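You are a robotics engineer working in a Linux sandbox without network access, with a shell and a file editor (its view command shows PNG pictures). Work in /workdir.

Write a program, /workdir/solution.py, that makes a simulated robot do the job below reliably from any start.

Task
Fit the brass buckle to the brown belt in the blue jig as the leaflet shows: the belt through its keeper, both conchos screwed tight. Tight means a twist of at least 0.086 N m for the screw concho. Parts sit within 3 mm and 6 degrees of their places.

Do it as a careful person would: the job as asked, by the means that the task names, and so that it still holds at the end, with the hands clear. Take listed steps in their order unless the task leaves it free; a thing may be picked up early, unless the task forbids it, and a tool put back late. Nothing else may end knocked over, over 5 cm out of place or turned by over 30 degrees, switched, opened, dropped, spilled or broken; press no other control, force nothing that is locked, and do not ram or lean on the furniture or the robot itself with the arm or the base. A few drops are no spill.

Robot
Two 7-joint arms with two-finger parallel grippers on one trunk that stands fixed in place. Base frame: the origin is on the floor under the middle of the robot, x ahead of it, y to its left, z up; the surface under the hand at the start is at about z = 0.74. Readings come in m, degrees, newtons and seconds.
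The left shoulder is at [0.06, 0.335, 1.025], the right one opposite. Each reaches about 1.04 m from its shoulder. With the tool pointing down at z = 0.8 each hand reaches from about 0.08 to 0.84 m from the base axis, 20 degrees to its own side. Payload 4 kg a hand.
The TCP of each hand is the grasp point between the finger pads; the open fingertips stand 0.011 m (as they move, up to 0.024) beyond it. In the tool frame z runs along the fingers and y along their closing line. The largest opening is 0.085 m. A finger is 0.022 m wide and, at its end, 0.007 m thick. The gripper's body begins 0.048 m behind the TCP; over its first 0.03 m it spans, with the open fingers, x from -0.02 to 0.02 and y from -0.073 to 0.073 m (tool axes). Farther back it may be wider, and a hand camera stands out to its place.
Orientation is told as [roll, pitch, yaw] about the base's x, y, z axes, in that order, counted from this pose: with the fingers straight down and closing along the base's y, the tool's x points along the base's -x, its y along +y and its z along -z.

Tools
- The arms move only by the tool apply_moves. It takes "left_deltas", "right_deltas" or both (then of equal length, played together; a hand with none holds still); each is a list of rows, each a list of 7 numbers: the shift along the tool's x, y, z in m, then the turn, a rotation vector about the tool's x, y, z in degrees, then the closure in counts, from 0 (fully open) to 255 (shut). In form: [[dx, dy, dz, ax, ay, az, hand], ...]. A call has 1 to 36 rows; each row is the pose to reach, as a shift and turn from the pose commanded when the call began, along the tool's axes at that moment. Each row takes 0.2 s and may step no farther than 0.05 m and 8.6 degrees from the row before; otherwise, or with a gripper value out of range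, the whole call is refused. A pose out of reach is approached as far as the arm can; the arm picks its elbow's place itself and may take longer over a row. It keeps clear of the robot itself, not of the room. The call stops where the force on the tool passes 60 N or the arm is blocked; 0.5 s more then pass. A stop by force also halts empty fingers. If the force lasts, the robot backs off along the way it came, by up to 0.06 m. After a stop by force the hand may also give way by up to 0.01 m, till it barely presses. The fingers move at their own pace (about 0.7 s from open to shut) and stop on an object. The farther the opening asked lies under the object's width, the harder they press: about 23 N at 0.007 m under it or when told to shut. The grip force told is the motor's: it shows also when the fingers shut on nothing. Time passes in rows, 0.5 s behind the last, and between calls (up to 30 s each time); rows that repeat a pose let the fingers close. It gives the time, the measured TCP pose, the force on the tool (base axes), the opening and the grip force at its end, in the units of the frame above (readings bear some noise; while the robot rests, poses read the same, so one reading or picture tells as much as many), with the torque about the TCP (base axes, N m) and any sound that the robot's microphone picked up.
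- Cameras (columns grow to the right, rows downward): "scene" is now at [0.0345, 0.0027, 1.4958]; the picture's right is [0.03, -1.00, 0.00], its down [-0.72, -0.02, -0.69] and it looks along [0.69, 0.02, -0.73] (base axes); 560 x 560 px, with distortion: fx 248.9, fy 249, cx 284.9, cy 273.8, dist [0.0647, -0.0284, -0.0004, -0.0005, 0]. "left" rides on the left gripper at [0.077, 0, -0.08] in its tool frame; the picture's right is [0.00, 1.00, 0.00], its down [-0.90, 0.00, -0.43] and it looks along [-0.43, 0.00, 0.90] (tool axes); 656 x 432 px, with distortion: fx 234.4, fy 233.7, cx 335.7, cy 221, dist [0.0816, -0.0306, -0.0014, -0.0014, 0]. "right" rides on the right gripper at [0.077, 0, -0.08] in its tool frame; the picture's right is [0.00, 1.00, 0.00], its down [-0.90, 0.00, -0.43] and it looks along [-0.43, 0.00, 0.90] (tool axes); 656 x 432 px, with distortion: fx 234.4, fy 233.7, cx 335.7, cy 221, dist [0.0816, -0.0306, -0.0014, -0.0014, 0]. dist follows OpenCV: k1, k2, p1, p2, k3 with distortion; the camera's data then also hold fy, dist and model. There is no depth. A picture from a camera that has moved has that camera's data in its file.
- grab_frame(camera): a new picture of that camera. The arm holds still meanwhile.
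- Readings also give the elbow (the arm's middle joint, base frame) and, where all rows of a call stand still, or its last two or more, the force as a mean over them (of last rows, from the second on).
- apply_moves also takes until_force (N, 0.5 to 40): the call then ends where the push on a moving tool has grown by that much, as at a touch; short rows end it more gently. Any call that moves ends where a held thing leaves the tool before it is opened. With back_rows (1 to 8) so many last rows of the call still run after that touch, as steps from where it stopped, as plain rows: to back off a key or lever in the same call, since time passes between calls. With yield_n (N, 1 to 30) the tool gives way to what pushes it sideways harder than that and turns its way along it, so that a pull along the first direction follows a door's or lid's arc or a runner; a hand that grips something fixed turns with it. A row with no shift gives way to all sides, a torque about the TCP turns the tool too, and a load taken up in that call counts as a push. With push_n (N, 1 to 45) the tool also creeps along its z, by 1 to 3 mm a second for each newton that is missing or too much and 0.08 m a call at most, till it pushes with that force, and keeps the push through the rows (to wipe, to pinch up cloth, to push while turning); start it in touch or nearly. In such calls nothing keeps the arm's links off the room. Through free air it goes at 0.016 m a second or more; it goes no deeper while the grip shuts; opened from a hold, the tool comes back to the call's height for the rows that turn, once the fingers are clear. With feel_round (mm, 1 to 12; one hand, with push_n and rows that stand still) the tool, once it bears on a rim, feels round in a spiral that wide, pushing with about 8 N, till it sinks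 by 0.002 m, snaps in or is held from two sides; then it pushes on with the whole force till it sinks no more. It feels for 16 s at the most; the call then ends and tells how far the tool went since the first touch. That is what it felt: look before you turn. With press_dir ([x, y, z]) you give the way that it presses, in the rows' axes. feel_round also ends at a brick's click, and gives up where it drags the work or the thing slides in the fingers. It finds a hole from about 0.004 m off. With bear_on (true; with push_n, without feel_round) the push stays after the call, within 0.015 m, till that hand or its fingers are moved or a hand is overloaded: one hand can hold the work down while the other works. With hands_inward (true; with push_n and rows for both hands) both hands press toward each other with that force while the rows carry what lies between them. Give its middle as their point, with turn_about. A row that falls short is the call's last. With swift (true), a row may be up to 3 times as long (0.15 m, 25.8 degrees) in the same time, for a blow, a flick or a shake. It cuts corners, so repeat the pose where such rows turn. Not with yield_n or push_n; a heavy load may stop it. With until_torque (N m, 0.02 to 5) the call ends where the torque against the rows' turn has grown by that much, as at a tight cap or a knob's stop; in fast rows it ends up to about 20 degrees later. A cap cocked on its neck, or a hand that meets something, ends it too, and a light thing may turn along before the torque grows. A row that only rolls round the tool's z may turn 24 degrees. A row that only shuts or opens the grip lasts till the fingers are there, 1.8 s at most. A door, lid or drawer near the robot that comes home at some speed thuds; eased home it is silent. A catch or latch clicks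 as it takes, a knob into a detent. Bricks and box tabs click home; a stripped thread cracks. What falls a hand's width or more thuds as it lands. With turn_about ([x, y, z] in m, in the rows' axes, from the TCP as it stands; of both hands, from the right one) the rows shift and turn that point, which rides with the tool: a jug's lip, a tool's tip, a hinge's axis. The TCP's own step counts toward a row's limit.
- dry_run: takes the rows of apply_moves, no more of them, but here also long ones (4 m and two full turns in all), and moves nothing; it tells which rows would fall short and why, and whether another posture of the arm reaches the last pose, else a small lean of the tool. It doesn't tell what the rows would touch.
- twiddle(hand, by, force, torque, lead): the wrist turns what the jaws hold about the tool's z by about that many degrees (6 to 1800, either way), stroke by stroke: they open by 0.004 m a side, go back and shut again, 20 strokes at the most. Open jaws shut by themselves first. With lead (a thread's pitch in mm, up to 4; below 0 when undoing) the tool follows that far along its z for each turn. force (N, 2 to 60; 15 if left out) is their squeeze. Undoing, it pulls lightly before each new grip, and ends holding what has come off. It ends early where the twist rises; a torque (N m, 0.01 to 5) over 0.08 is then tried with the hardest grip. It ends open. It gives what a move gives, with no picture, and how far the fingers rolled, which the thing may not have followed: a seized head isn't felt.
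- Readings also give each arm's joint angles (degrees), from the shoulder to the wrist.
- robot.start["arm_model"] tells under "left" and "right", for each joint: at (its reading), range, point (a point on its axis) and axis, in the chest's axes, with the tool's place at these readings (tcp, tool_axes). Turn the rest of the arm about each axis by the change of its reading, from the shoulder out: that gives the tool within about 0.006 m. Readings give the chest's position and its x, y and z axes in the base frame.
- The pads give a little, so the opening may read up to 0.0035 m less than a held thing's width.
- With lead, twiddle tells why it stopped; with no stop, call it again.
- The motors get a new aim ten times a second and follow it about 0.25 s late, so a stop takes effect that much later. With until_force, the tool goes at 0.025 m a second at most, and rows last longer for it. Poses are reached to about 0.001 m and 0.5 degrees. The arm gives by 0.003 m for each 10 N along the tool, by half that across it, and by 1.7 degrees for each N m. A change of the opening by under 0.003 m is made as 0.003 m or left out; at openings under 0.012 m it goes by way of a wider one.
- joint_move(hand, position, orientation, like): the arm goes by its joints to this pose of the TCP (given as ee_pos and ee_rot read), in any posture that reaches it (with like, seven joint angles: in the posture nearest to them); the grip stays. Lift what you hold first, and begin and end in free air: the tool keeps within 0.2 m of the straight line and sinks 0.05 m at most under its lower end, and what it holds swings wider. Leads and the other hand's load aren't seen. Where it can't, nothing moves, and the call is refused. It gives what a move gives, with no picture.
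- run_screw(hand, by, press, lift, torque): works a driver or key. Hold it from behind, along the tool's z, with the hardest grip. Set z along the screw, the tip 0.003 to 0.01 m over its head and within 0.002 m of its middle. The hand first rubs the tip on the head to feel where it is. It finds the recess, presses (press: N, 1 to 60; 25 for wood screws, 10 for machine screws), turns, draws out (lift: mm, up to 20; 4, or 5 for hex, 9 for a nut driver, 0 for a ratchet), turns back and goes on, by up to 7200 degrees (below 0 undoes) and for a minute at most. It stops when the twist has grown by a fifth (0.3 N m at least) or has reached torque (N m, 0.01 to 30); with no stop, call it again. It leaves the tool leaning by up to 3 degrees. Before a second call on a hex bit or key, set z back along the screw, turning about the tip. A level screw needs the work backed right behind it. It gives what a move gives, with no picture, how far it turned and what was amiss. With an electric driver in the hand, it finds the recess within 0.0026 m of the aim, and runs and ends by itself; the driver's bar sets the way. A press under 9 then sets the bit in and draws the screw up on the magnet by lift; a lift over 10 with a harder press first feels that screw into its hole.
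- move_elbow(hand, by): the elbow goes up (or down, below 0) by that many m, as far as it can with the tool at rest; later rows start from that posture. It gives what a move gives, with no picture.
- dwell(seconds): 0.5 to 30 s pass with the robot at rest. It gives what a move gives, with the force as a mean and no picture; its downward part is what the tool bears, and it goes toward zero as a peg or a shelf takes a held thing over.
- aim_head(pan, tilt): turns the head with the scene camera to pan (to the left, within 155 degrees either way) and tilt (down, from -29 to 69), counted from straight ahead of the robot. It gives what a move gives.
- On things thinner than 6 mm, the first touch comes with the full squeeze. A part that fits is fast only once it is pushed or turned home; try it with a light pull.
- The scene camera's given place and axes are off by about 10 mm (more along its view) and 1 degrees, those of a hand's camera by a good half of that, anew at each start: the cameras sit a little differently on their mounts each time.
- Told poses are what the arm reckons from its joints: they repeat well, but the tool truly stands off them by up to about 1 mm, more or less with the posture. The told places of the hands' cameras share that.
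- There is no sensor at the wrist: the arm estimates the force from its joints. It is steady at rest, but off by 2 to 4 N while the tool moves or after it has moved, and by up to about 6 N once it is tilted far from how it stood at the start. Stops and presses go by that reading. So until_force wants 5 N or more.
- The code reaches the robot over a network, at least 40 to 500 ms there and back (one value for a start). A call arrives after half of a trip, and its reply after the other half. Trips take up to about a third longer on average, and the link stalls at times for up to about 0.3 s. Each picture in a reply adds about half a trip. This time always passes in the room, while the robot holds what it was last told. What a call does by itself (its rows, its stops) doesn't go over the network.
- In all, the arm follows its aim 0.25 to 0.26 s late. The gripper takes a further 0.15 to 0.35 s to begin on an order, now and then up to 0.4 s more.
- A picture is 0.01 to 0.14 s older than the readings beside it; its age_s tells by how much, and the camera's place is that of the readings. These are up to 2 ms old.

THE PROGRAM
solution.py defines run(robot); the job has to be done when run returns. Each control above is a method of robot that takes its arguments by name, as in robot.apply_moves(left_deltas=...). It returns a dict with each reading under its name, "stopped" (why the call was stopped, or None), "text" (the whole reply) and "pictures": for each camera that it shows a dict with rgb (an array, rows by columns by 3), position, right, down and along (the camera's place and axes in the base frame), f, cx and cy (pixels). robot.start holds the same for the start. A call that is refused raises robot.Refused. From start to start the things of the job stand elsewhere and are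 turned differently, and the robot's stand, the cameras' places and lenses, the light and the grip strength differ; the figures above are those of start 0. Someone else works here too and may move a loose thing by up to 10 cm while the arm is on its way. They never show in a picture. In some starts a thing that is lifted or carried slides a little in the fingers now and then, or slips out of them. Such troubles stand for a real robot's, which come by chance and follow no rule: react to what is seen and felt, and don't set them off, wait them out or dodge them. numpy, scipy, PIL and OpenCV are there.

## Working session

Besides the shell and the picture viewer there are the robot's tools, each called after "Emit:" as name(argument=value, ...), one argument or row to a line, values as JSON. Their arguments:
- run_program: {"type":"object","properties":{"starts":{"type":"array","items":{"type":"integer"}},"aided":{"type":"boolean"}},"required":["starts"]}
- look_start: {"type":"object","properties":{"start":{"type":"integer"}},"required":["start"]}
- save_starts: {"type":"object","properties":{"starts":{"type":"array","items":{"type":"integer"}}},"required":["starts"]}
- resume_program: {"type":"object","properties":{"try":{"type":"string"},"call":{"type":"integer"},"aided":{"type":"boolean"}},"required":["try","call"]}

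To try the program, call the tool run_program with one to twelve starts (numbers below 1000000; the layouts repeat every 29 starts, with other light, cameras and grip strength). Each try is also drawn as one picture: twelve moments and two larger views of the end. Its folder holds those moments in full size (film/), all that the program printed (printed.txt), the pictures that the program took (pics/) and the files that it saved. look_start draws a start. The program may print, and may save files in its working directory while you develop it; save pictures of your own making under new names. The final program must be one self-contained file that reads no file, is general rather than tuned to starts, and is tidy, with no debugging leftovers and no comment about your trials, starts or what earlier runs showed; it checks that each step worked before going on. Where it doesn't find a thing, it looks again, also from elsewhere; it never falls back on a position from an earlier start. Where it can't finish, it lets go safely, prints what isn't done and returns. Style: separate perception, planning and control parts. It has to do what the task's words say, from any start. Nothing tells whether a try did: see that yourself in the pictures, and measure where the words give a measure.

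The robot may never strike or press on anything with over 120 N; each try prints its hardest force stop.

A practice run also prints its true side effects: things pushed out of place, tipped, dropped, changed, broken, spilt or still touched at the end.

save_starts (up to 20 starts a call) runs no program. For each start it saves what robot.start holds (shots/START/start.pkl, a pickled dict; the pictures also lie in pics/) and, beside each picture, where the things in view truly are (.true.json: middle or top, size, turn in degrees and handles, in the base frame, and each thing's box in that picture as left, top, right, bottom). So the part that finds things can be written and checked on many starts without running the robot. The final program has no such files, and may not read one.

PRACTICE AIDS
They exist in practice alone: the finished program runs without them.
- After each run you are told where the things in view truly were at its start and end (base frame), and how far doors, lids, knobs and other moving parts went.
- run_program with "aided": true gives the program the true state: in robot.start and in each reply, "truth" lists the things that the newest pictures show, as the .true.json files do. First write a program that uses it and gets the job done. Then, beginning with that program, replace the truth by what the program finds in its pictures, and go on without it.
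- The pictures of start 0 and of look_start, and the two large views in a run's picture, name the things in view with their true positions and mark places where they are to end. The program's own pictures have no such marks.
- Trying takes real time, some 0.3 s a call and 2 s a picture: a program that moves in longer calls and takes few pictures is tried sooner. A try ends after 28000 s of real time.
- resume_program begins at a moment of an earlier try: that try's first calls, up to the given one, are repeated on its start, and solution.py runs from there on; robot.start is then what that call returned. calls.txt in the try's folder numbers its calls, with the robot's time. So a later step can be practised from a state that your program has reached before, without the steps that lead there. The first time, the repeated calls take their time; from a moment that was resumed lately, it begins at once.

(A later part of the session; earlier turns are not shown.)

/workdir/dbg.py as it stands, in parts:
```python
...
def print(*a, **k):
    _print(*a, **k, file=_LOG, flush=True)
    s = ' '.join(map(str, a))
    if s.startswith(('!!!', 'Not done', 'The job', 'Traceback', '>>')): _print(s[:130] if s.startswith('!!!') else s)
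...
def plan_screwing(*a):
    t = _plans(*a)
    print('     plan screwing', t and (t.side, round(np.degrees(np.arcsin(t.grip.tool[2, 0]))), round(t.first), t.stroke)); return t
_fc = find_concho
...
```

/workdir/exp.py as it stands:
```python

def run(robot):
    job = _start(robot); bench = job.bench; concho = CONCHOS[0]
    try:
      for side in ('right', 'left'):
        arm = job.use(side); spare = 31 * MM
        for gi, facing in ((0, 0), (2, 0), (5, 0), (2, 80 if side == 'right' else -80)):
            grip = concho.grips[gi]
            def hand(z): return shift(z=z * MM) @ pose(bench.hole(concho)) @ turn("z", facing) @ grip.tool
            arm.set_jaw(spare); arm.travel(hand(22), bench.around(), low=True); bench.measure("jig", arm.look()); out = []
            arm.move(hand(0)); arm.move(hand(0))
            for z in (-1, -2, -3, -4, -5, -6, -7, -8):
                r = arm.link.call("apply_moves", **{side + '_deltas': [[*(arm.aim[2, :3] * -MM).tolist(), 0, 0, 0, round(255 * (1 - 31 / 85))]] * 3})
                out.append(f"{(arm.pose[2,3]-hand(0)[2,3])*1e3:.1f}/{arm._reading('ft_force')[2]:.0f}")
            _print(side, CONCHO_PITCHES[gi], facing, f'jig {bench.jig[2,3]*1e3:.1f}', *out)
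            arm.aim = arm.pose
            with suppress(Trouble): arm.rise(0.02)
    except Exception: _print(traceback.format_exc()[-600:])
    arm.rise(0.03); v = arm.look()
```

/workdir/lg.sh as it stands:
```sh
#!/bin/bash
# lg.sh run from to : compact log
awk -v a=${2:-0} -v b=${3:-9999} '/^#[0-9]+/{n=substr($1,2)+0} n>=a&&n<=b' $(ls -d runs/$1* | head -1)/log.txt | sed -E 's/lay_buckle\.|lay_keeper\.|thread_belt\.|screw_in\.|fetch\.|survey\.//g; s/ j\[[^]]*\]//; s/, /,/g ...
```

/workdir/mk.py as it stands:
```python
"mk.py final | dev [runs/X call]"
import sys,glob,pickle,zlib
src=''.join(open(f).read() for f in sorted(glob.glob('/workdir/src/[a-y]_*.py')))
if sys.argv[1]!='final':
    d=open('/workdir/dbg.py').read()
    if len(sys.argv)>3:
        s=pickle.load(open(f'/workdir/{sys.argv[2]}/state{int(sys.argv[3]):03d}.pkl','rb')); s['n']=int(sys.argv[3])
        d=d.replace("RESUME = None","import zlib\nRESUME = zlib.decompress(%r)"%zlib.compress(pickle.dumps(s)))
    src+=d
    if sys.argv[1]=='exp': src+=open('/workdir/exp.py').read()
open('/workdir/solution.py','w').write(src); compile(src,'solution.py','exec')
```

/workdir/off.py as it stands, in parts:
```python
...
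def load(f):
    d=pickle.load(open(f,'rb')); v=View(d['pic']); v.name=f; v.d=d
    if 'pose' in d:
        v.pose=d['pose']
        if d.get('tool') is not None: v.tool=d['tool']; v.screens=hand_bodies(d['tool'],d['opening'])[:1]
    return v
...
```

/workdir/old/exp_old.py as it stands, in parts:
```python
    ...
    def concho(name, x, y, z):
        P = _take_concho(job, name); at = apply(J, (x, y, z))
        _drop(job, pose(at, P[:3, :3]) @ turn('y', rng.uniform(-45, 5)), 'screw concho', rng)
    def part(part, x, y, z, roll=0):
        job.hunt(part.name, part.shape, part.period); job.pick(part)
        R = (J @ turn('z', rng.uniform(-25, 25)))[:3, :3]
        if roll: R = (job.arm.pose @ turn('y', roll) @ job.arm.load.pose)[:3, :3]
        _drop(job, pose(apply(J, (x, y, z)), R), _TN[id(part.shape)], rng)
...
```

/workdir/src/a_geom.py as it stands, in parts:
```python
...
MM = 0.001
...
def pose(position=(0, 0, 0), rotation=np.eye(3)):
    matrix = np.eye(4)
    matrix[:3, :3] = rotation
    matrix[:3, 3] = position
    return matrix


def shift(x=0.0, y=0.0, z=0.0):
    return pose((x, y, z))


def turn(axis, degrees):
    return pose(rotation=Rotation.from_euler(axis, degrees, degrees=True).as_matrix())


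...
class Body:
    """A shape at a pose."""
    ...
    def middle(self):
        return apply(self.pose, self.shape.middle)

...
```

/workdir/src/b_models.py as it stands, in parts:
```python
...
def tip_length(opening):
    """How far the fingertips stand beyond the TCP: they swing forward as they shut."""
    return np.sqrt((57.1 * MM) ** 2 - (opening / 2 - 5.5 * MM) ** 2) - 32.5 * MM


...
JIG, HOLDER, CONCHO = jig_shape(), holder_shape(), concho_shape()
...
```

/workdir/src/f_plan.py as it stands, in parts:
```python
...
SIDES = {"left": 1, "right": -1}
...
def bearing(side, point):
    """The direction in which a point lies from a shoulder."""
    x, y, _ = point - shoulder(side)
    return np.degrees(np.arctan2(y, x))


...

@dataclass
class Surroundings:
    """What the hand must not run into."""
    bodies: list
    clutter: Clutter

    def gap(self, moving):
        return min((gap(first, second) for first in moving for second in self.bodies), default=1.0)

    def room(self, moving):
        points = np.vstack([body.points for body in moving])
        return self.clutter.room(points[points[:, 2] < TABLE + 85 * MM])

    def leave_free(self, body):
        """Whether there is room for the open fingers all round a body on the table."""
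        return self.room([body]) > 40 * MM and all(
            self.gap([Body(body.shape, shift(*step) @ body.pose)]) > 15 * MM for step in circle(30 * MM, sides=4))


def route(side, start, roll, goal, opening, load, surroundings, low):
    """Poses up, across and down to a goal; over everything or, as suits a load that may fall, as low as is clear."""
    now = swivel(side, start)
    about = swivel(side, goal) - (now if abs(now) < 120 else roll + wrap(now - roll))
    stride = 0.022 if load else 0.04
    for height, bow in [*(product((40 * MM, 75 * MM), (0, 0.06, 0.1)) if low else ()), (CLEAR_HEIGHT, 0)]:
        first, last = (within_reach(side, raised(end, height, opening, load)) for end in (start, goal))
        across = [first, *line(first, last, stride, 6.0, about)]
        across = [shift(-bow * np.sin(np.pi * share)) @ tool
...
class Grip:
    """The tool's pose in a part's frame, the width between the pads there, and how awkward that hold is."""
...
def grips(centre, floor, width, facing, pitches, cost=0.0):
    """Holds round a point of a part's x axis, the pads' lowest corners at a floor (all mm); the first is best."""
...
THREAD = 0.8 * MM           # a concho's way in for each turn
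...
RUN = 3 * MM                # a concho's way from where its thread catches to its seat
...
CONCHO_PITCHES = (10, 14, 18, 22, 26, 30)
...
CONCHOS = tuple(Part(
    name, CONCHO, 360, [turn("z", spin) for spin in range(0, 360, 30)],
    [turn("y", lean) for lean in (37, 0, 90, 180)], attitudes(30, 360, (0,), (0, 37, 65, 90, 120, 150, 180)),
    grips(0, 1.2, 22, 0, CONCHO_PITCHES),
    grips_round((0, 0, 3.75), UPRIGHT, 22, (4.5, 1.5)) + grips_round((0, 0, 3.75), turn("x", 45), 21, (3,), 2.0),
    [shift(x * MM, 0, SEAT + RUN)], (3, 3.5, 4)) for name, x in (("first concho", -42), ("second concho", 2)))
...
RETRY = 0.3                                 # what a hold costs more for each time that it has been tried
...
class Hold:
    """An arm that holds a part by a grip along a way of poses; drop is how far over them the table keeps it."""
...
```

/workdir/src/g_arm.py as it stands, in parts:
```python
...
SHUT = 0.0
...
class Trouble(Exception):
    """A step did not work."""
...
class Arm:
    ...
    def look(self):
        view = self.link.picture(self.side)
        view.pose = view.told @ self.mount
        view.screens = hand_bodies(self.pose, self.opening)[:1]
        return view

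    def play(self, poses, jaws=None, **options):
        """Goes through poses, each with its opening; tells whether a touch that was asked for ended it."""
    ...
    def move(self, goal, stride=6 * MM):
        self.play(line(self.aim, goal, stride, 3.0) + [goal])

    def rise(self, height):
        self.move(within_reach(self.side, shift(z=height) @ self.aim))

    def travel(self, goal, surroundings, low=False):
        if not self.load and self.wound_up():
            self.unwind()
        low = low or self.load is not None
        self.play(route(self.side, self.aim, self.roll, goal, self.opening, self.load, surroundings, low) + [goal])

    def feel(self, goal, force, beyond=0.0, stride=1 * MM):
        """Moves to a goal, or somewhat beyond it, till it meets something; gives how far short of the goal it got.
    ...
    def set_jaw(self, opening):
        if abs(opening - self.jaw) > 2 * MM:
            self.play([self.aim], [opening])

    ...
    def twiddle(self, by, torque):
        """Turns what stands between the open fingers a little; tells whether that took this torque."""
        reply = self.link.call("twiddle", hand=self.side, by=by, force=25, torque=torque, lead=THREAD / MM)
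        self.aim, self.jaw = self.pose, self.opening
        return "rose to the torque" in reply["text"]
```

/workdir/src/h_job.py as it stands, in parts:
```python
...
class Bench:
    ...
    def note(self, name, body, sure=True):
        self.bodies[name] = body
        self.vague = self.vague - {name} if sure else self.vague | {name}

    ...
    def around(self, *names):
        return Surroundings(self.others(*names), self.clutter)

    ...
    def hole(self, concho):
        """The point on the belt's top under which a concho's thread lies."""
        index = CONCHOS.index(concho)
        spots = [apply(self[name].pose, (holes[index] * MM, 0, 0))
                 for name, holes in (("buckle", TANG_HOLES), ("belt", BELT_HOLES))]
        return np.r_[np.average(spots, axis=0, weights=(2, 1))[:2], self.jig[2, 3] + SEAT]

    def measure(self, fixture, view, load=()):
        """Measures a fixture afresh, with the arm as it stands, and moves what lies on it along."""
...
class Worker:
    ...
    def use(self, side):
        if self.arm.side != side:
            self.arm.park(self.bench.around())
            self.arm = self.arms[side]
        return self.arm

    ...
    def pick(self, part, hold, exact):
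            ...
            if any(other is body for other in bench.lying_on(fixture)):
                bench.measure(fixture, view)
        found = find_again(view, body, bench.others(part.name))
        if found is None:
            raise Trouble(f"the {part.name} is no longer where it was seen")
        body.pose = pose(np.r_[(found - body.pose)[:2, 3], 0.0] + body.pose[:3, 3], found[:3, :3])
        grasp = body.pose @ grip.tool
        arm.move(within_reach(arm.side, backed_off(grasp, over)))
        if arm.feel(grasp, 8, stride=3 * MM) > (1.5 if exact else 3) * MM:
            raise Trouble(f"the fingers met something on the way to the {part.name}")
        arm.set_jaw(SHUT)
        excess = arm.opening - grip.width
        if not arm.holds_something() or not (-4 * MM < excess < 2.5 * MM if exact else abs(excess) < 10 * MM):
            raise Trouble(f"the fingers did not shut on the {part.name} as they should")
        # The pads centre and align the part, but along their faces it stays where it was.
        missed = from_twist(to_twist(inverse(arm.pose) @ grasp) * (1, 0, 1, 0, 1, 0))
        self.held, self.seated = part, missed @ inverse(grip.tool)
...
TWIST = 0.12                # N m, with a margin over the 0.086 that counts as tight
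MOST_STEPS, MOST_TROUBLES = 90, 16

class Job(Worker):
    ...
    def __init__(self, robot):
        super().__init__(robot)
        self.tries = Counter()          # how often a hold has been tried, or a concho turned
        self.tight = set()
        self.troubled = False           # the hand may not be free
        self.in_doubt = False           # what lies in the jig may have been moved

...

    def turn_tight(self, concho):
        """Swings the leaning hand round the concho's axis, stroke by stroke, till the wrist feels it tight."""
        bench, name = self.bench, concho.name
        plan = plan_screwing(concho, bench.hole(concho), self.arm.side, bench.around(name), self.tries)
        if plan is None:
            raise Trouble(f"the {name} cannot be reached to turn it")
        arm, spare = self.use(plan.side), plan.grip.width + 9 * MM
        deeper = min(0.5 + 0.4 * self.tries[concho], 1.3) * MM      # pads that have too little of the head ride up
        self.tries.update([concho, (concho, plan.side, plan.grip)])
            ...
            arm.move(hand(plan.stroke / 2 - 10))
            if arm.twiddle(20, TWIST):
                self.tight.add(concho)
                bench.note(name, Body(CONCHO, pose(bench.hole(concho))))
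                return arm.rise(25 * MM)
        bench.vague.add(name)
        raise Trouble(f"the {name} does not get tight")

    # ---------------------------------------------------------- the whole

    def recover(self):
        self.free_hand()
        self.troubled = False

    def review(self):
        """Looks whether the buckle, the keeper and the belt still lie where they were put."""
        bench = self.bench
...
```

```bash
cd /workdir; python3 - <<'E'
s=open('src/h_job.py').read()
a=s.index("    def turn_tight(self, concho):"); b=s.index("    # ---------------------------------------------------------- the whole")
s=s[:a]+'''    def straddle(self, concho, grip):
        """Lowers the open fingers round a concho and feels the belt; gives the concho's frame for the lowest hold.

        The head's rim is so low that pads which stand higher ride up on it as they shut."""
        arm, bench = self.arm, self.bench
        arm.set_jaw(grip.width + TURNING_SPARE)
        arm.travel(shift(z=22 * MM) @ pose(bench.hole(concho)) @ grip.tool, bench.around(), low=True)
        bench.measure("jig", arm.look())
        deep = shift(z=-4 * MM) @ pose(bench.hole(concho))
        arm.move(shift(z=22 * MM) @ deep @ grip.tool)
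        rest = arm.feel(deep @ grip.tool, 12, stride=3 * MM)
        if rest > 5 * MM:
            raise Trouble(f"the fingers met something on the way to the {concho.name}")
        return shift(z=rest + 1.1 * MM) @ deep

    def turn_tight(self, concho):
        """Swings the leaning hand round the concho's axis, stroke by stroke, till the wrist feels it tight."""
        bench, name = self.bench, concho.name
        plan = plan_screwing(concho, bench.hole(concho), self.arm.side, bench.around(name), self.tries)
        if plan is None:
            raise Trouble(f"the {name} cannot be reached to turn it")
        self.tries[concho, plan.side, plan.grip] += 1
        arm, spare = self.use(plan.side), plan.grip.width + TURNING_SPARE
        seat = self.straddle(concho, Grip(plan.swung(0), plan.grip.width, 0.0))
        swings = np.linspace(-plan.stroke / 2, plan.stroke / 2, int(np.ceil(plan.stroke / 7.5)) + 1)
        stroke = [seat @ plan.swung(angle) for angle in swings]
        for due in (360 * RUN / THREAD + 30, 400, 400):
            arm.move(stroke[0])
            for _ in np.arange(0, due, plan.stroke):
                arm.play(stroke + stroke[::-1], [SHUT] * len(stroke) + [spare] * len(stroke))
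            arm.move(seat @ plan.swung(-10))
            if arm.twiddle(20, TWIST):
                self.tight.add(concho)
                bench.note(name, Body(CONCHO, pose(bench.hole(concho))))
                return arm.rise(25 * MM)
        bench.vague.add(name)
        raise Trouble(f"the {name} does not get tight")

'''+s[b:]
s=s.replace("MOST_STEPS, MOST_TROUBLES","TURNING_SPARE = 9 * MM      # by how much the fingers open between strokes\nMOST_STEPS, MOST_TROUBLES",1)
s=s.replace("# how often a hold has been tried, or a concho turned","# how often each hold has been tried")
s=s.replace("        if arm.feel(grasp, 8, stride=3 * MM) > (1.5 if exact else 3) * MM:","        beyond = 1.5 * MM * (part in CONCHOS)       # their low rim wants the fingertips right down\n        if arm.feel(grasp, 8, beyond, 3 * MM) > (1.5 if exact else 3) * MM:")
open('src/h_job.py','w').write(s)
s=open('src/f_plan.py').read()
a=s.index("@dataclass\nclass Screwing:")
s=s[:a]+'''@dataclass
class Screwing:
    """Which arm turns a concho by which grip, and round which direction and how far the hand swings."""
    side: str
    grip: Grip
    facing: float
    stroke: float

    def swung(self, angle):
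        """The tool, seen from the concho, when it has followed the thread by an angle from the stroke's middle."""
        return shift(z=-THREAD * angle / 360) @ turn("z", self.facing - angle) @ self.grip.tool


STROKES = (120, 110, 100, 90, 80, 70)


def plan_screwing(part, hole, side_at_work, surroundings, tries):
    """The easiest way to turn a concho in a hole; None if there is none."""
    plans = []
    for side, (grip, stroke), aside in product(SIDES, zip(part.grips, STROKES), (0, 15, -15, 35, -35)):
        facing = bearing(side, hole) + aside
        way = [pose(hole) @ turn("z", facing + share * stroke) for share in (-0.5, 0.5, 0)]
        hold = Hold(part, side, grip, way, surroundings)
        cost = hold.cost + grip.cost + abs(aside) / 100 + 0.5 * (side != side_at_work) + RETRY * tries[part, side, grip]
        plans.append((cost, hold, Screwing(side, grip, facing, stroke)))
    return next((plan for cost, hold, plan in sorted(plans, key=score_of) if cost < np.inf and hold.opening), None)
'''
s=s.replace("grips(0, 1.2, 22, 0, CONCHO_PITCHES)","grips(0, 1, 22, 0, CONCHO_PITCHES)")
open('src/f_plan.py','w').write(s)
s=open('src/b_models.py').read()
s=s.replace("- 32.5 * MM","- 33.2 * MM")
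open('src/b_models.py','w').write(s)
s=open('dbg.py').read()
s=s.replace("round(t.first)","round(t.facing)")
open('dbg.py','w').write(s)
E
python3 mk.py dev runs/023_start4 135 && echo ok
```

```text
ok
```

Emit:
resume_program(
  try="023_start4",
  call=135,
  aided=true,
)

```text
start 4: the program ran to its end; ended at 653 s after 78 calls; force stops 0; side effects: none; picture: runs/030_start4/film.png
truly, at the start (base frame, m): brass buckle middle [0.537, 0.115, 0.744], turned -80.0 degrees; belt keeper middle [0.79, -0.019, 0.747], turned -94.0 degrees; drilled belt strap middle [0.547, -0.123, 0.773], turned -123.0 degrees; screw concho middle [0.705, -0.214, 0.758], turned -90.0 degrees; screw concho middle [0.705, -0.266, 0.758], turned -90.0 degrees; brass buckle prong middle [0.529, 0.159, 0.751], turned to -0.0 degrees (shut 0.0, open 75.0)
truly, at the end (base frame, m): brass buckle middle [0.705, 0.052, 0.765], turned -90.0 degrees; belt keeper middle [0.705, -0.038, 0.769], turned -90.0 degrees; drilled belt strap middle [0.705, -0.03, 0.797], turned -90.0 degrees; screw concho middle [0.705, 0.042, 0.77], turned 30.0 degrees; screw concho middle [0.705, -0.002, 0.77], turned 28.0 degrees; thumb nut middle [0.605, 0.55, 0.747], turned -90.0 degrees; thumb nut middle [0.605, 0.475, 0.747], turned -90.0 degrees; stop pin middle [0.68, 0.545, 0.761], turned -90.0 degrees; drive punch middle [0.77, 0.567, 0.782], turned -90.0 degrees; drive punch middle [0.77, 0.531, 0.782], turned -90.0 degrees; drive punch middle [0.77, 0.495, 0.782], turned -90.0 degrees; drive punch middle [0.77, 0.459, 0.782], turned -90.0 degrees; drive punch middle [0.77, 0.423, 0.782], turned -90.0 degrees
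truly, parts that move: brass buckle prong turns from 0 (shut) to 75 (open) degrees: -0 at the start, -0 to -0 on the way, -0 at the end
The job is done.
```

```bash
cd /workdir; W=175 ./lg.sh 030_start4 135 240 | grep -v "turn_tight \[" | cut -c1-175 | head -70;  grep "turn_tight \[" runs/030_start4/log.txt | awk '{print $7}' | tr -d ']' | tr '\n' ' '; python3 - <<'E'
import pickle,glob
for f in sorted(glob.glob('runs/030_start4/v*.pkl')):
    v=pickle.load(open(f,'rb'))
    print(f[-8:], [(t['centre'],t['yaw'],t['foot_top_z']) for t in v['truth'] if t['name']=='screw concho' and t['centre'][1]>-0.1])
E
```

```text
#137 325s r move_on.pick.travel [701.3,-214.6,805.2] [0.0,9.8,-180.0] F[0.4,-2.4,-0.5] o39.6/0
     fit  holder m0.80 c0.82 [704.5,-241.0,740.7] h90.3 t0.3 moved 1.0/0.3
     fit  concho m1.00 c0.95 [704.6,-214.6,756.6] h0.3 t0.3 moved 0.6/0.0 | true [0.705,-0.214] z0.749 h-90.0 t0
     again [704.6,-214.6,756.6] h0.3 t0.3 | true [0.705,-0.214] z0.749 h-90.0 t0
#139 327s r move_on.pick.move [702.8,-215.3,806.5] [0.3,10.2,-179.6] F[-0.2,-0.8,-2.0] o39.6/0
#140 330s r move_on.pick.feel [702.1,-214.4,780.7] [0.3,10.2,-179.6] F[-1.4,-1.8,-1.3] o39.6/0
     short -2.0
#142 333s r move_on.set_concho.carry.move [702.8,-214.5,798.6] [0.3,10.2,-179.6] F[0.2,-1.1,-2.9] o22.0/27
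#143 338s r move_on.set_concho.carry.travel [702.4,40.1,814.7] [0.0,10.1,-149.8] F[-0.8,-1.4,-0.9] o22.0/27
     held concho m0.65 [704.4,41.6,790.2] h30.1 t0.4 d[0.0,0.1,0.4] | true [0.704,0.042] z0.783 h-60.0 t0
     fit  jig m0.94 c0.84 [705.1,-0.2,740.0] h-89.8 t0.2 moved 1.0/0.2
#145 341s r move_on.set_concho.line_up.move [703.0,41.3,802.3] [0.2,9.3,-149.8] F[-0.3,-1.2,-0.5] o22.0/27
     held concho m0.77 [704.9,42.0,777.8] h30.1 t0.7 d[-0.1,0.0,0.0] | true [0.705,0.042] z0.77 h-60.0 t1
     fit  jig m0.91 c0.86 [704.9,-0.5,740.3] h-89.8 t0.2 moved 0.4/0.1
#147 344s r move_on.set_concho.line_up.move [702.5,40.0,803.1] [0.1,10.1,-149.8] F[1.6,-1.4,-0.8] o22.0/27
#148 347s r move_on.set_concho.sink.touch_down.feel [702.8,40.2,795.4] [0.1,10.2,-149.8] F[0.4,-0.9,0.7] o22.0/27 stopped in row 12 (right hand): force
     short -0.2
#150 351s r move_on.rise.move [703.0,40.2,830.3] [0.1,10.2,-149.8] F[-0.7,-1.0,-3.0] o31.6/0
     fit  jig m0.91 c0.85 [704.7,-0.3,739.8] h-89.8 t0.2 moved 0.5/0.1
     fit  concho m0.99 c0.99 [704.8,41.5,770.7] h29.9 t0.0 moved 0.3/0.3 | true [0.705,0.042] z0.763 h-60.0 t0
=== STEP after call 151: turn_tight first concho
     plan screwing ('right',18,30,100)
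#152 354s r turn_tight.straddle.travel [702.4,40.1,816.9] [0.2,17.8,-150.0] F[1.3,-1.6,-2.2] o31.6/0
     fit  jig m0.91 c0.84 [705.0,-0.5,739.8] h-89.8 t0.2 moved 0.3/0.1
#154 356s r turn_tight.straddle.move [702.5,40.1,812.5] [0.2,17.8,-149.9] F[-0.8,-1.3,-0.5] o31.6/0
#155 359s r turn_tight.straddle.feel [702.6,39.5,792.0] [-0.2,18.0,-150.1] F[-0.5,-0.9,2.0] o31.6/0
     short 1.3
#156 363s r turn_tight.move [704.6,37.9,792.9] [0.0,18.3,-100.3] F[-0.6,-1.5,-2.1] o31.6/0
#171 468s r turn_tight.move [703.3,39.9,792.9] [0.1,17.7,-140.1] F[-0.1,-1.0,-1.0] o30.8/0
#172 480s r turn_tight.twiddle [703.4,39.9,793.3] [-0.3,17.8,-141.1] F[0.7,-1.0,-2.0] o32.8/0 fingers rolled: 1.0 strokes: 2 stopped: the twist at the wrist rose to the torque
#173 482s r turn_tight.rise.move [703.5,39.5,818.8] [-0.3,17.8,-141.1] F[0.1,-2.2,-2.6] o32.8/0
=== STEP after call 173: move_on second concho
     plan second concho FINAL[r f0 p10 r0 w22/40 c0.1 d0 [704.6,-266.7,756.8] h0.3 t0.3][r f30 p10 r0 w22/40 c0.1 d0 [704.9,-2.5,770.8] h30.2 t0.2] 0s
#175 488s r move_on.pick.travel [703.7,-265.5,806.1] [0.4,10.2,-179.2] F[-0.8,-0.2,0.7] o40.8/0
     fit  holder m0.92 c0.86 [703.8,-240.8,740.0] h90.3 t0.4 moved 0.9/0.3
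     fit  concho m0.99 c0.98 [704.3,-266.5,756.1] h0.3 t0.4 moved 0.4/0.0 | true [0.705,-0.266] z0.749 h-90.0 t0
     again [704.3,-266.5,756.1] h0.3 t0.4 | true [0.705,-0.266] z0.749 h-90.0 t0
#177 490s r move_on.pick.move [703.1,-266.8,806.6] [0.4,10.3,-179.7] F[-1.0,-1.4,0.5] o40.8/0
#178 492s r move_on.pick.feel [702.7,-266.2,780.0] [-0.1,10.2,-179.8] F[-0.8,-1.0,-0.8] o40.4/0
     short -2.3
#180 496s r move_on.set_concho.carry.move [703.4,-266.9,798.7] [-0.1,10.7,-179.8] F[0.6,-0.8,-2.8] o22.0/27
#181 503s r move_on.set_concho.carry.travel [703.7,-2.7,814.2] [0.0,10.5,-149.8] F[-0.2,-1.0,0.0] o21.6/27
     held concho m0.61 [704.7,-2.1,789.5] h30.3 t0.0 d[-0.2,-0.0,-0.2] | true [0.705,-0.001] z0.782 h-73.0 t1
     fit  jig m0.91 c0.84 [704.4,-0.4,739.9] h-89.8 t0.2 moved 0.6/0.1
#183 506s r move_on.set_concho.line_up.move [703.0,-3.8,802.8] [0.0,10.5,-149.8] F[-0.1,-2.4,-1.1] o21.6/27
     held concho m0.66 [704.1,-3.1,778.1] h30.2 t0.1 d[-0.0,0.0,-0.2] | true [0.704,-0.003] z0.771 h-73.0 t1
     fit  jig m0.91 c0.85 [704.5,-0.4,740.0] h-89.8 t0.2 moved 0.2/0.1
#185 508s r move_on.set_concho.line_up.move [704.0,-2.4,802.6] [0.5,10.2,-149.7] F[-0.7,-2.5,-1.8] o21.6/27
#186 511s r move_on.set_concho.sink.touch_down.feel [703.8,-2.7,795.5] [0.6,10.3,-149.7] F[-0.5,-2.1,1.0] o21.6/27 stopped in row 9 (right hand): force
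     short -0.3
#188 515s r move_on.rise.move [703.3,-2.3,831.2] [0.6,10.3,-149.7] F[0.6,-1.4,-0.9] o30.4/0
     fit  jig m0.89 c0.84 [704.6,-0.6,740.0] h-89.8 t0.2 moved 0.2/0.0
     fit  concho m1.00 c0.99 [705.0,-2.3,771.0] h30.2 t0.0 moved 0.1/0.0 | true [0.705,-0.002] z0.764 h-73.0 t0
=== STEP after call 189: turn_tight second concho
     plan screwing ('right',14,27,110)
#190 518s r turn_tight.straddle.travel [703.0,-3.7,816.5] [-0.2,13.9,-153.0] F[0.9,-0.9,-0.9] o30.4/0
     fit  jig m0.92 c0.84 [704.7,-0.6,739.9] h-89.8 t0.1 moved 0.2/0.1
#192 520s r turn_tight.straddle.move [702.9,-3.3,812.1] [-0.2,13.9,-153.0] F[1.3,-1.2,0.4] o30.4/0
#193 523s r turn_tight.straddle.feel [703.0,-3.7,792.1] [0.2,13.9,-153.4] F[-1.6,-1.9,3.0] o30.8/0
#194 524s r turn_tight.straddle.feel.move [702.9,-3.8,792.2] [0.2,13.8,-153.4] F[-1.1,-2.0,1.0] o30.8/0
     short 1.6
#195 529s r turn_tight.move [703.8,-5.1,793.3] [0.2,14.1,-98.2] F[0.4,-1.5,-1.6] o30.4/0
#209 632s r turn_tight.move [703.0,-3.8,793.0] [-0.4,13.8,-143.3] F[1.3,-0.4,-1.6] o30.8/0
#210 643s r turn_tight.twiddle [703.3,-4.1,793.0] [-0.4,13.9,-144.6] F[1.5,-1.7,-2.1] o32.8/0 fingers rolled: 1.0 strokes: 2 stopped: the twist at the wrist rose to the torque
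#211 645s r turn_tight.rise.move [703.3,-3.7,818.1] [-0.4,14.0,-144.5] F[-0.6,-0.7,-2.6] o32.8/0
=== STEP after call 211: None
#212 647s r free_hand.rise.move [703.1,-4.0,848.0] [-0.4,13.9,-144.6] F[-1.0,-1.2,-3.2] o32.8/0
#213 653s r park.travel [399.6,-560.1,1000.9] [0.1,0.0,145.1] F[-0.5,-0.2,-2.2] o32.8/0
The job is done.
793.2 793.2 793.6 792.3 793.3 793.5 793.3 792.9 793.9 792.7 793.7 793.2 793.3 793.5 793.3 794.0 793.0 793.5 792.9 793.4 793.5 792.8 794.1 793.3 793.8 792.9 793.3 v138.pkl []
v144.pkl [([0.704, 0.042, 0.792], -60.0, [0.783, 0.801])]
v146.pkl [([0.705, 0.042, 0.779], -60.0, [0.77, 0.789])]
v151.pkl [([0.705, 0.042, 0.773], -60.0, [0.763, 0.782])]
v153.pkl [([0.705, 0.042, 0.773], -60.0, [0.763, 0.782])]
v176.pkl [([0.705, 0.042, 0.77], 30.0, [0.761, 0.779])]
v182.pkl [([0.705, 0.042, 0.77], 30.0, [0.761, 0.779]), ([0.705, -0.001, 0.792], -73.0, [0.782, 0.801])]
v184.pkl [([0.705, 0.042, 0.77], 30.0, [0.761, 0.779]), ([0.704, -0.003, 0.78], -73.0, [0.771, 0.79])]
v189.pkl [([0.705, 0.042, 0.77], 30.0, [0.761, 0.779]), ([0.705, -0.002, 0.773], -73.0, [0.764, 0.782])]
v191.pkl [([0.705, 0.042, 0.77], 30.0, [0.761, 0.779]), ([0.705, -0.002, 0.773], -73.0, [0.764, 0.782])]
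```

```bash
cd /workdir; for d in runs/02[0-3]_*; do echo -n "$d: "; grep -o " o[0-9.]*/[0-9]*" $d/log.txt | cut -d/ -f2 | sort -n | tail -1 | tr '\n' ' '; grep -c "" $d/calls.txt | tr '\n' ' '; grep "STEP" $d/log.txt | tail -1; done
```

```text
runs/020_start1: 31 190 === STEP after call 188; missing: 0
runs/020_start2: 44 206 === STEP after call 204; missing: 0
runs/020_start3: 34 443 === STEP after call 419; missing: 3
runs/020_start4: 27 156 === STEP after call 151; missing: 4
runs/021_start10: 0 12 runs/021_start5: 42 133 runs/021_start6: 28 115 runs/021_start7: 25 119 runs/021_start8: 0 20 runs/021_start9: 44 133 runs/022_start10: 36 146 runs/022_start11: 41 144 runs/022_start12: 28 150 runs/022_start13: 20 42 runs/022_start14: 27 52 runs/022_start15: 39 144 runs/022_start16: 25 150 runs/022_start8: 40 44 runs/023_start3: 34 237 === STEP after call 235: None
runs/023_start4: 28 304 === STEP after call 302: recover
```

```bash
cd /workdir; python3 mk.py dev && cp -r src old/src_031
```

```text
(no output)
```

Emit:
run_program(
  starts=[9,13,6,7,8,12],
  aided=true,
)

```text
start 9: the program ran to its end; ended at 624 s after 189 calls; force stops 0; side effects: none; picture: runs/031_start9/film.png
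truly, at the start (base frame, m): brass buckle middle [0.56, 0.357, 0.744], turned -178.0 degrees; belt keeper middle [0.521, 0.167, 0.747], turned 173.0 degrees; drilled belt strap middle [0.504, -0.01, 0.773], turned -96.0 degrees; screw concho middle [0.705, -0.164, 0.758], turned -90.0 degrees; screw concho middle [0.705, -0.216, 0.758], turned -90.0 degrees; brass buckle prong middle [0.605, 0.359, 0.751], turned to -0.0 degrees (shut 0.0, open 75.0); thumb nut middle [0.605, 0.525, 0.747], turned -90.0 degrees; thumb nut middle [0.605, 0.6, 0.747], turned -90.0 degrees
truly, at the end (base frame, m): brass buckle middle [0.705, 0.102, 0.765], turned -90.0 degrees; belt keeper middle [0.705, 0.012, 0.769], turned -90.0 degrees; drilled belt strap middle [0.706, 0.02, 0.797], turned -90.0 degrees; screw concho middle [0.705, 0.092, 0.77], turned -26.0 degrees; screw concho middle [0.705, 0.048, 0.77], turned 17.0 degrees; thumb nut middle [0.605, 0.525, 0.747], turned -90.0 degrees; thumb nut middle [0.605, 0.6, 0.747], turned -90.0 degrees; stop pin middle [0.68, 0.595, 0.761], turned -90.0 degrees; drive punch middle [0.77, 0.545, 0.782], turned -90.0 degrees; drive punch middle [0.77, 0.581, 0.782], turned -90.0 degrees; drive punch middle [0.77, 0.509, 0.782], turned -90.0 degrees; drive punch middle [0.77, 0.617, 0.782], turned -90.0 degrees; drive punch middle [0.77, 0.473, 0.782], turned -90.0 degrees
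truly, parts that move: brass buckle prong turns from 0 (shut) to 75 (open) degrees: -0 at the start, -0 to -0 on the way, -0 at the end
The job is done.

start 13: the program ran to its end; ended at 709 s after 231 calls; force stops 0; side effects: none; picture: runs/031_start13/film.png
truly, at the start (base frame, m): brass buckle middle [0.632, 0.353, 0.744], turned -14.0 degrees; belt keeper middle [0.744, 0.378, 0.747], turned -11.0 degrees; drilled belt strap middle [0.515, 0.06, 0.773], turned -100.0 degrees; screw concho middle [0.705, -0.114, 0.758], turned -90.0 degrees; screw concho middle [0.705, -0.166, 0.758], turned -90.0 degrees; brass buckle prong middle [0.589, 0.363, 0.751], turned to -0.0 degrees (shut 0.0, open 75.0); thumb nut middle [0.605, 0.575, 0.747], turned -90.0 degrees; drive punch middle [0.77, 0.523, 0.782], turned -90.0 degrees; drive punch middle [0.77, 0.559, 0.782], turned -90.0 degrees; thumb nut middle [0.605, 0.65, 0.747], turned -90.0 degrees; drive punch middle [0.77, 0.595, 0.782], turned -90.0 degrees; stop pin middle [0.68, 0.645, 0.761], turned -90.0 degrees; drive punch middle [0.77, 0.631, 0.782], turned -90.0 degrees
truly, at the end (base frame, m): brass buckle middle [0.705, 0.152, 0.765], turned -90.0 degrees; belt keeper middle [0.705, 0.061, 0.769], turned -90.0 degrees; drilled belt strap middle [0.705, 0.07, 0.797], turned -89.0 degrees; screw concho middle [0.705, 0.142, 0.77], turned -22.0 degrees; screw concho middle [0.705, 0.098, 0.77], turned 5.0 degrees; thumb nut middle [0.605, 0.575, 0.747], turned -90.0 degrees; thumb nut middle [0.605, 0.65, 0.747], turned -90.0 degrees; stop pin middle [0.68, 0.645, 0.761], turned -90.0 degrees; drive punch middle [0.77, 0.559, 0.782], turned -90.0 degrees; drive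 punch middle [0.77, 0.595, 0.782], turned -90.0 degrees; drive punch middle [0.77, 0.523, 0.782], turned -90.0 degrees; drive punch middle [0.77, 0.631, 0.782], turned -90.0 degrees; drive punch middle [0.77, 0.667, 0.782], turned -90.0 degrees
truly, parts that move: brass buckle prong turns from 0 (shut) to 75 (open) degrees: -0 at the start, -0 to -0 on the way, -0 at the end
!!! TROUBLE at 126: stopped in row 7 (left hand): the held thing left the tool; the commanded pose is now the measured one
The job is done.

start 6: the program ran to its end; ended at 803 s after 272 calls; force stops 0; side effects: none; picture: runs/031_start6/film.png
truly, at the start (base frame, m): brass buckle middle [0.582, 0.287, 0.744], turned -28.0 degrees; belt keeper middle [0.714, 0.263, 0.747], turned 82.0 degrees; drilled belt strap middle [0.637, 0.077, 0.773], turned -73.0 degrees; screw concho middle [0.755, -0.164, 0.758], turned -90.0 degrees; screw concho middle [0.755, -0.216, 0.758], turned -90.0 degrees; brass buckle prong middle [0.543, 0.308, 0.751], turned to -0.0 degrees (shut 0.0, open 75.0); thumb nut middle [0.655, 0.525, 0.747], turned -90.0 degrees
truly, at the end (base frame, m): brass buckle middle [0.755, 0.102, 0.765], turned -90.0 degrees; belt keeper middle [0.755, 0.012, 0.769], turned -90.0 degrees; drilled belt strap middle [0.755, 0.02, 0.797], turned -89.0 degrees; screw concho middle [0.755, 0.092, 0.77], turned 40.0 degrees; thumb nut middle [0.655, 0.525, 0.747], turned -90.0 degrees; thumb nut middle [0.655, 0.6, 0.747], turned -90.0 degrees
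truly, parts that move: brass buckle prong turns from 0 (shut) to 75 (open) degrees: -0 at the start, -0 to -0 on the way, -0 at the end
!!! TROUBLE at 104: stopped in row 19 (right hand): the held thing left the tool; the commanded pose is now the measured one
!!! TROUBLE at 127: stopped in row 10 (right hand): the held thing left the tool; the commanded pose is now the measured one
!!! TROUBLE at 272: the right arm fell short
The job is done.

start 7: the program ran to its end; ended at 615 s after 203 calls; force stops 0; side effects: none; picture: runs/031_start7/film.png
truly, at the start (base frame, m): brass buckle middle [0.556, 0.232, 0.744], turned 147.0 degrees; belt keeper middle [0.675, 0.296, 0.747], turned 88.0 degrees; drilled belt strap middle [0.564, -0.014, 0.773], turned -81.0 degrees; screw concho middle [0.705, -0.164, 0.758], turned -90.0 degrees; screw concho middle [0.705, -0.216, 0.758], turned -90.0 degrees; brass buckle prong middle [0.593, 0.207, 0.751], turned to -0.0 degrees (shut 0.0, open 75.0); thumb nut middle [0.605, 0.525, 0.747], turned -90.0 degrees; drive punch middle [0.77, 0.473, 0.782], turned -90.0 degrees
truly, at the end (base frame, m): brass buckle middle [0.705, 0.102, 0.765], turned -90.0 degrees; belt keeper middle [0.705, 0.012, 0.769], turned 90.0 degrees; drilled belt strap middle [0.706, 0.02, 0.797], turned -89.0 degrees; screw concho middle [0.705, 0.092, 0.77], turned 47.0 degrees; screw concho middle [0.705, 0.048, 0.77], turned 40.0 degrees; thumb nut middle [0.605, 0.525, 0.747], turned -90.0 degrees; thumb nut middle [0.605, 0.6, 0.747], turned -90.0 degrees; stop pin middle [0.68, 0.595, 0.761], turned -90.0 degrees; drive punch middle [0.77, 0.545, 0.782], turned -90.0 degrees; drive punch middle [0.77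, 0.473, 0.782], turned -90.0 degrees
truly, parts that move: brass buckle prong turns from 0 (shut) to 75 (open) degrees: -0 at the start, -0 to -0 on the way, -0 at the end
The job is done.

start 8: the program ran to its end; ended at 648 s after 207 calls; force stops 0; side effects: none; picture: runs/031_start8/film.png
truly, at the start (base frame, m): brass buckle middle [0.538, 0.258, 0.744], turned -36.0 degrees; belt keeper middle [0.614, 0.373, 0.747], turned -28.0 degrees; drilled belt strap middle [0.549, 0.074, 0.773], turned -78.0 degrees; screw concho middle [0.705, -0.114, 0.758], turned -90.0 degrees; screw concho middle [0.705, -0.166, 0.758], turned -90.0 degrees; brass buckle prong middle [0.502, 0.284, 0.751], turned to -0.0 degrees (shut 0.0, open 75.0); thumb nut middle [0.605, 0.575, 0.747], turned -90.0 degrees
truly, at the end (base frame, m): brass buckle middle [0.705, 0.152, 0.765], turned -90.0 degrees; belt keeper middle [0.705, 0.062, 0.769], turned -90.0 degrees; drilled belt strap middle [0.706, 0.07, 0.797], turned -89.0 degrees; screw concho middle [0.705, 0.142, 0.77], turned -1.0 degrees; screw concho middle [0.705, 0.098, 0.77], turned 20.0 degrees; thumb nut middle [0.605, 0.575, 0.747], turned -90.0 degrees; thumb nut middle [0.605, 0.65, 0.747], turned -90.0 degrees; stop pin middle [0.68, 0.645, 0.761], turned -90.0 degrees; drive punch middle [0.77, 0.559, 0.782], turned -90.0 degrees; drive punch middle [0.77, 0.595, 0.782], turned -90.0 degrees; drive punch middle [0.77, 0.523, 0.782], turned -90.0 degrees; drive punch middle [0.77, 0.631, 0.782], turned -90.0 degrees; drive punch middle [0.77, 0.667, 0.782], turned -90.0 degrees
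truly, parts that move: brass buckle prong turns from 0 (shut) to 75 (open) degrees: -0 at the start, -0 to -0 on the way, -0 at the end
The job is done.

start 12: the program ran to its end; ended at 783 s after 277 calls; force stops 0; side effects: none; picture: runs/031_start12/film.png
truly, at the start (base frame, m): brass buckle middle [0.685, 0.352, 0.744], turned 61.0 degrees; belt keeper middle [0.771, 0.191, 0.747], turned -144.0 degrees; drilled belt strap middle [0.526, 0.019, 0.773], turned -67.0 degrees; screw concho middle [0.705, -0.164, 0.758], turned -90.0 degrees; screw concho middle [0.705, -0.216, 0.758], turned -90.0 degrees; brass buckle prong middle [0.664, 0.313, 0.751], turned to -0.0 degrees (shut 0.0, open 75.0); thumb nut middle [0.605, 0.525, 0.747], turned -90.0 degrees
truly, at the end (base frame, m): brass buckle middle [0.705, 0.102, 0.765], turned -90.0 degrees; belt keeper middle [0.705, 0.012, 0.769], turned 90.0 degrees; drilled belt strap middle [0.706, 0.02, 0.797], turned -89.0 degrees; screw concho middle [0.705, 0.092, 0.77], turned 20.0 degrees; screw concho middle [0.705, 0.048, 0.77], turned 35.0 degrees; thumb nut middle [0.605, 0.525, 0.747], turned -90.0 degrees; thumb nut middle [0.605, 0.6, 0.747], turned -90.0 degrees; stop pin middle [0.68, 0.595, 0.761], turned -90.0 degrees; drive punch middle [0.77, 0.545, 0.782], turned -90.0 degrees; drive punch middle [0.77, 0.581, 0.782], turned -90.0 degrees; drive punch middle [0.77, 0.509, 0.782], turned -90.0 degrees; drive punch middle [0.77, 0.617, 0.782], turned -90.0 degrees; drive punch middle [0.77, 0.473, 0.782], turned -90.0 degrees
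truly, parts that move: brass buckle prong turns from 0 (shut) to 75 (open) degrees: -0 at the start, -0 to -0 on the way, -0 at the end
!!! TROUBLE at 95: stopped in row 9 (right hand): the held thing left the tool; the commanded pose is now the measured one
!!! TROUBLE at 112: stopped in row 18 (right hand): the held thing left the tool; the commanded pose is now the measured one
!!! TROUBLE at 135: the right arm fell short
!!! TROUBLE at 137: the right arm fell short
!!! TROUBLE at 155: stopped in row 5 (right hand): the held thing left the tool; the commanded pose is now the measured one
The job is done.
```

```bash
cd /workdir; W=200 X="|nothing" ./lg.sh 031_start6 262 280 | cut -c1-230; grep -E "^#(26[5-9]|27)" runs/031_start6/log.txt | grep -o "j\[[^]]*\]"
```

```text
#262 749s r turn_tight [754.0,44.2,793.8] [-0.2,26.3,-111.6] F[-0.8,-0.1,-0.8] o31.5/0
#263 755s r turn_tight [753.7,44.9,794.4] [0.0,26.0,-111.2] F[-0.4,-0.2,1.3] o30.7/0
#264 761s r turn_tight [753.6,44.1,793.4] [-0.2,26.0,-111.7] F[-1.4,0.8,-1.6] o31.5/0
#265 767s r turn_tight [753.5,43.7,793.3] [0.1,26.2,-111.5] F[-1.3,0.3,-0.8] o30.5/0
#266 773s r turn_tight [753.5,44.8,794.3] [0.1,25.7,-111.5] F[-0.9,-0.6,0.0] o31.5/0
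#267 779s r turn_tight [754.1,43.9,793.6] [-0.2,25.8,-111.7] F[-1.2,-1.0,-0.5] o31.2/0
#268 782s r turn_tight.move [751.6,46.0,794.5] [0.0,26.3,-141.5] F[-0.2,0.0,0.0] o31.2/0
#269 793s r turn_tight.twiddle [751.9,45.5,794.6] [-0.6,26.2,-142.4] F[-0.8,0.1,0.1] o32.8/0 fingers rolled: 1.0 strokes: 2 stopped: the twist at the wrist rose to the torque asked for
#270 795s r turn_tight.rise.move [751.4,45.4,819.5] [-0.6,26.2,-142.4] F[-0.7,-0.1,-0.2] o32.8/0
=== STEP after call 270: None
#271 797s r free_hand.rise.move [751.0,45.5,849.4] [-0.6,26.2,-142.4] F[-1.6,0.9,0.0] o32.8/0
#272 803s r park.travel [396.2,-557.0,1001.9] [0.2,0.2,145.0] F[-1.4,-0.2,-0.3] o32.5/0
!!! TROUBLE at 272: the right arm fell short
The job is done.
j[10, 74, -41, 40, 23, 54, 40]
j[11, 74, -40, 39, 23, 55, 40]
j[11, 74, -40, 38, 23, 55, 40]
j[17, 65, -25, 54, 25, 38, -1]
j[17, 65, -24, 54, 24, 39, -1]
j[17, 63, -25, 53, 24, 41, 0]
j[17, 62, -25, 52, 23, 45, 0]
j[-36, 16, -2, 96, 1, 68, -2]
```

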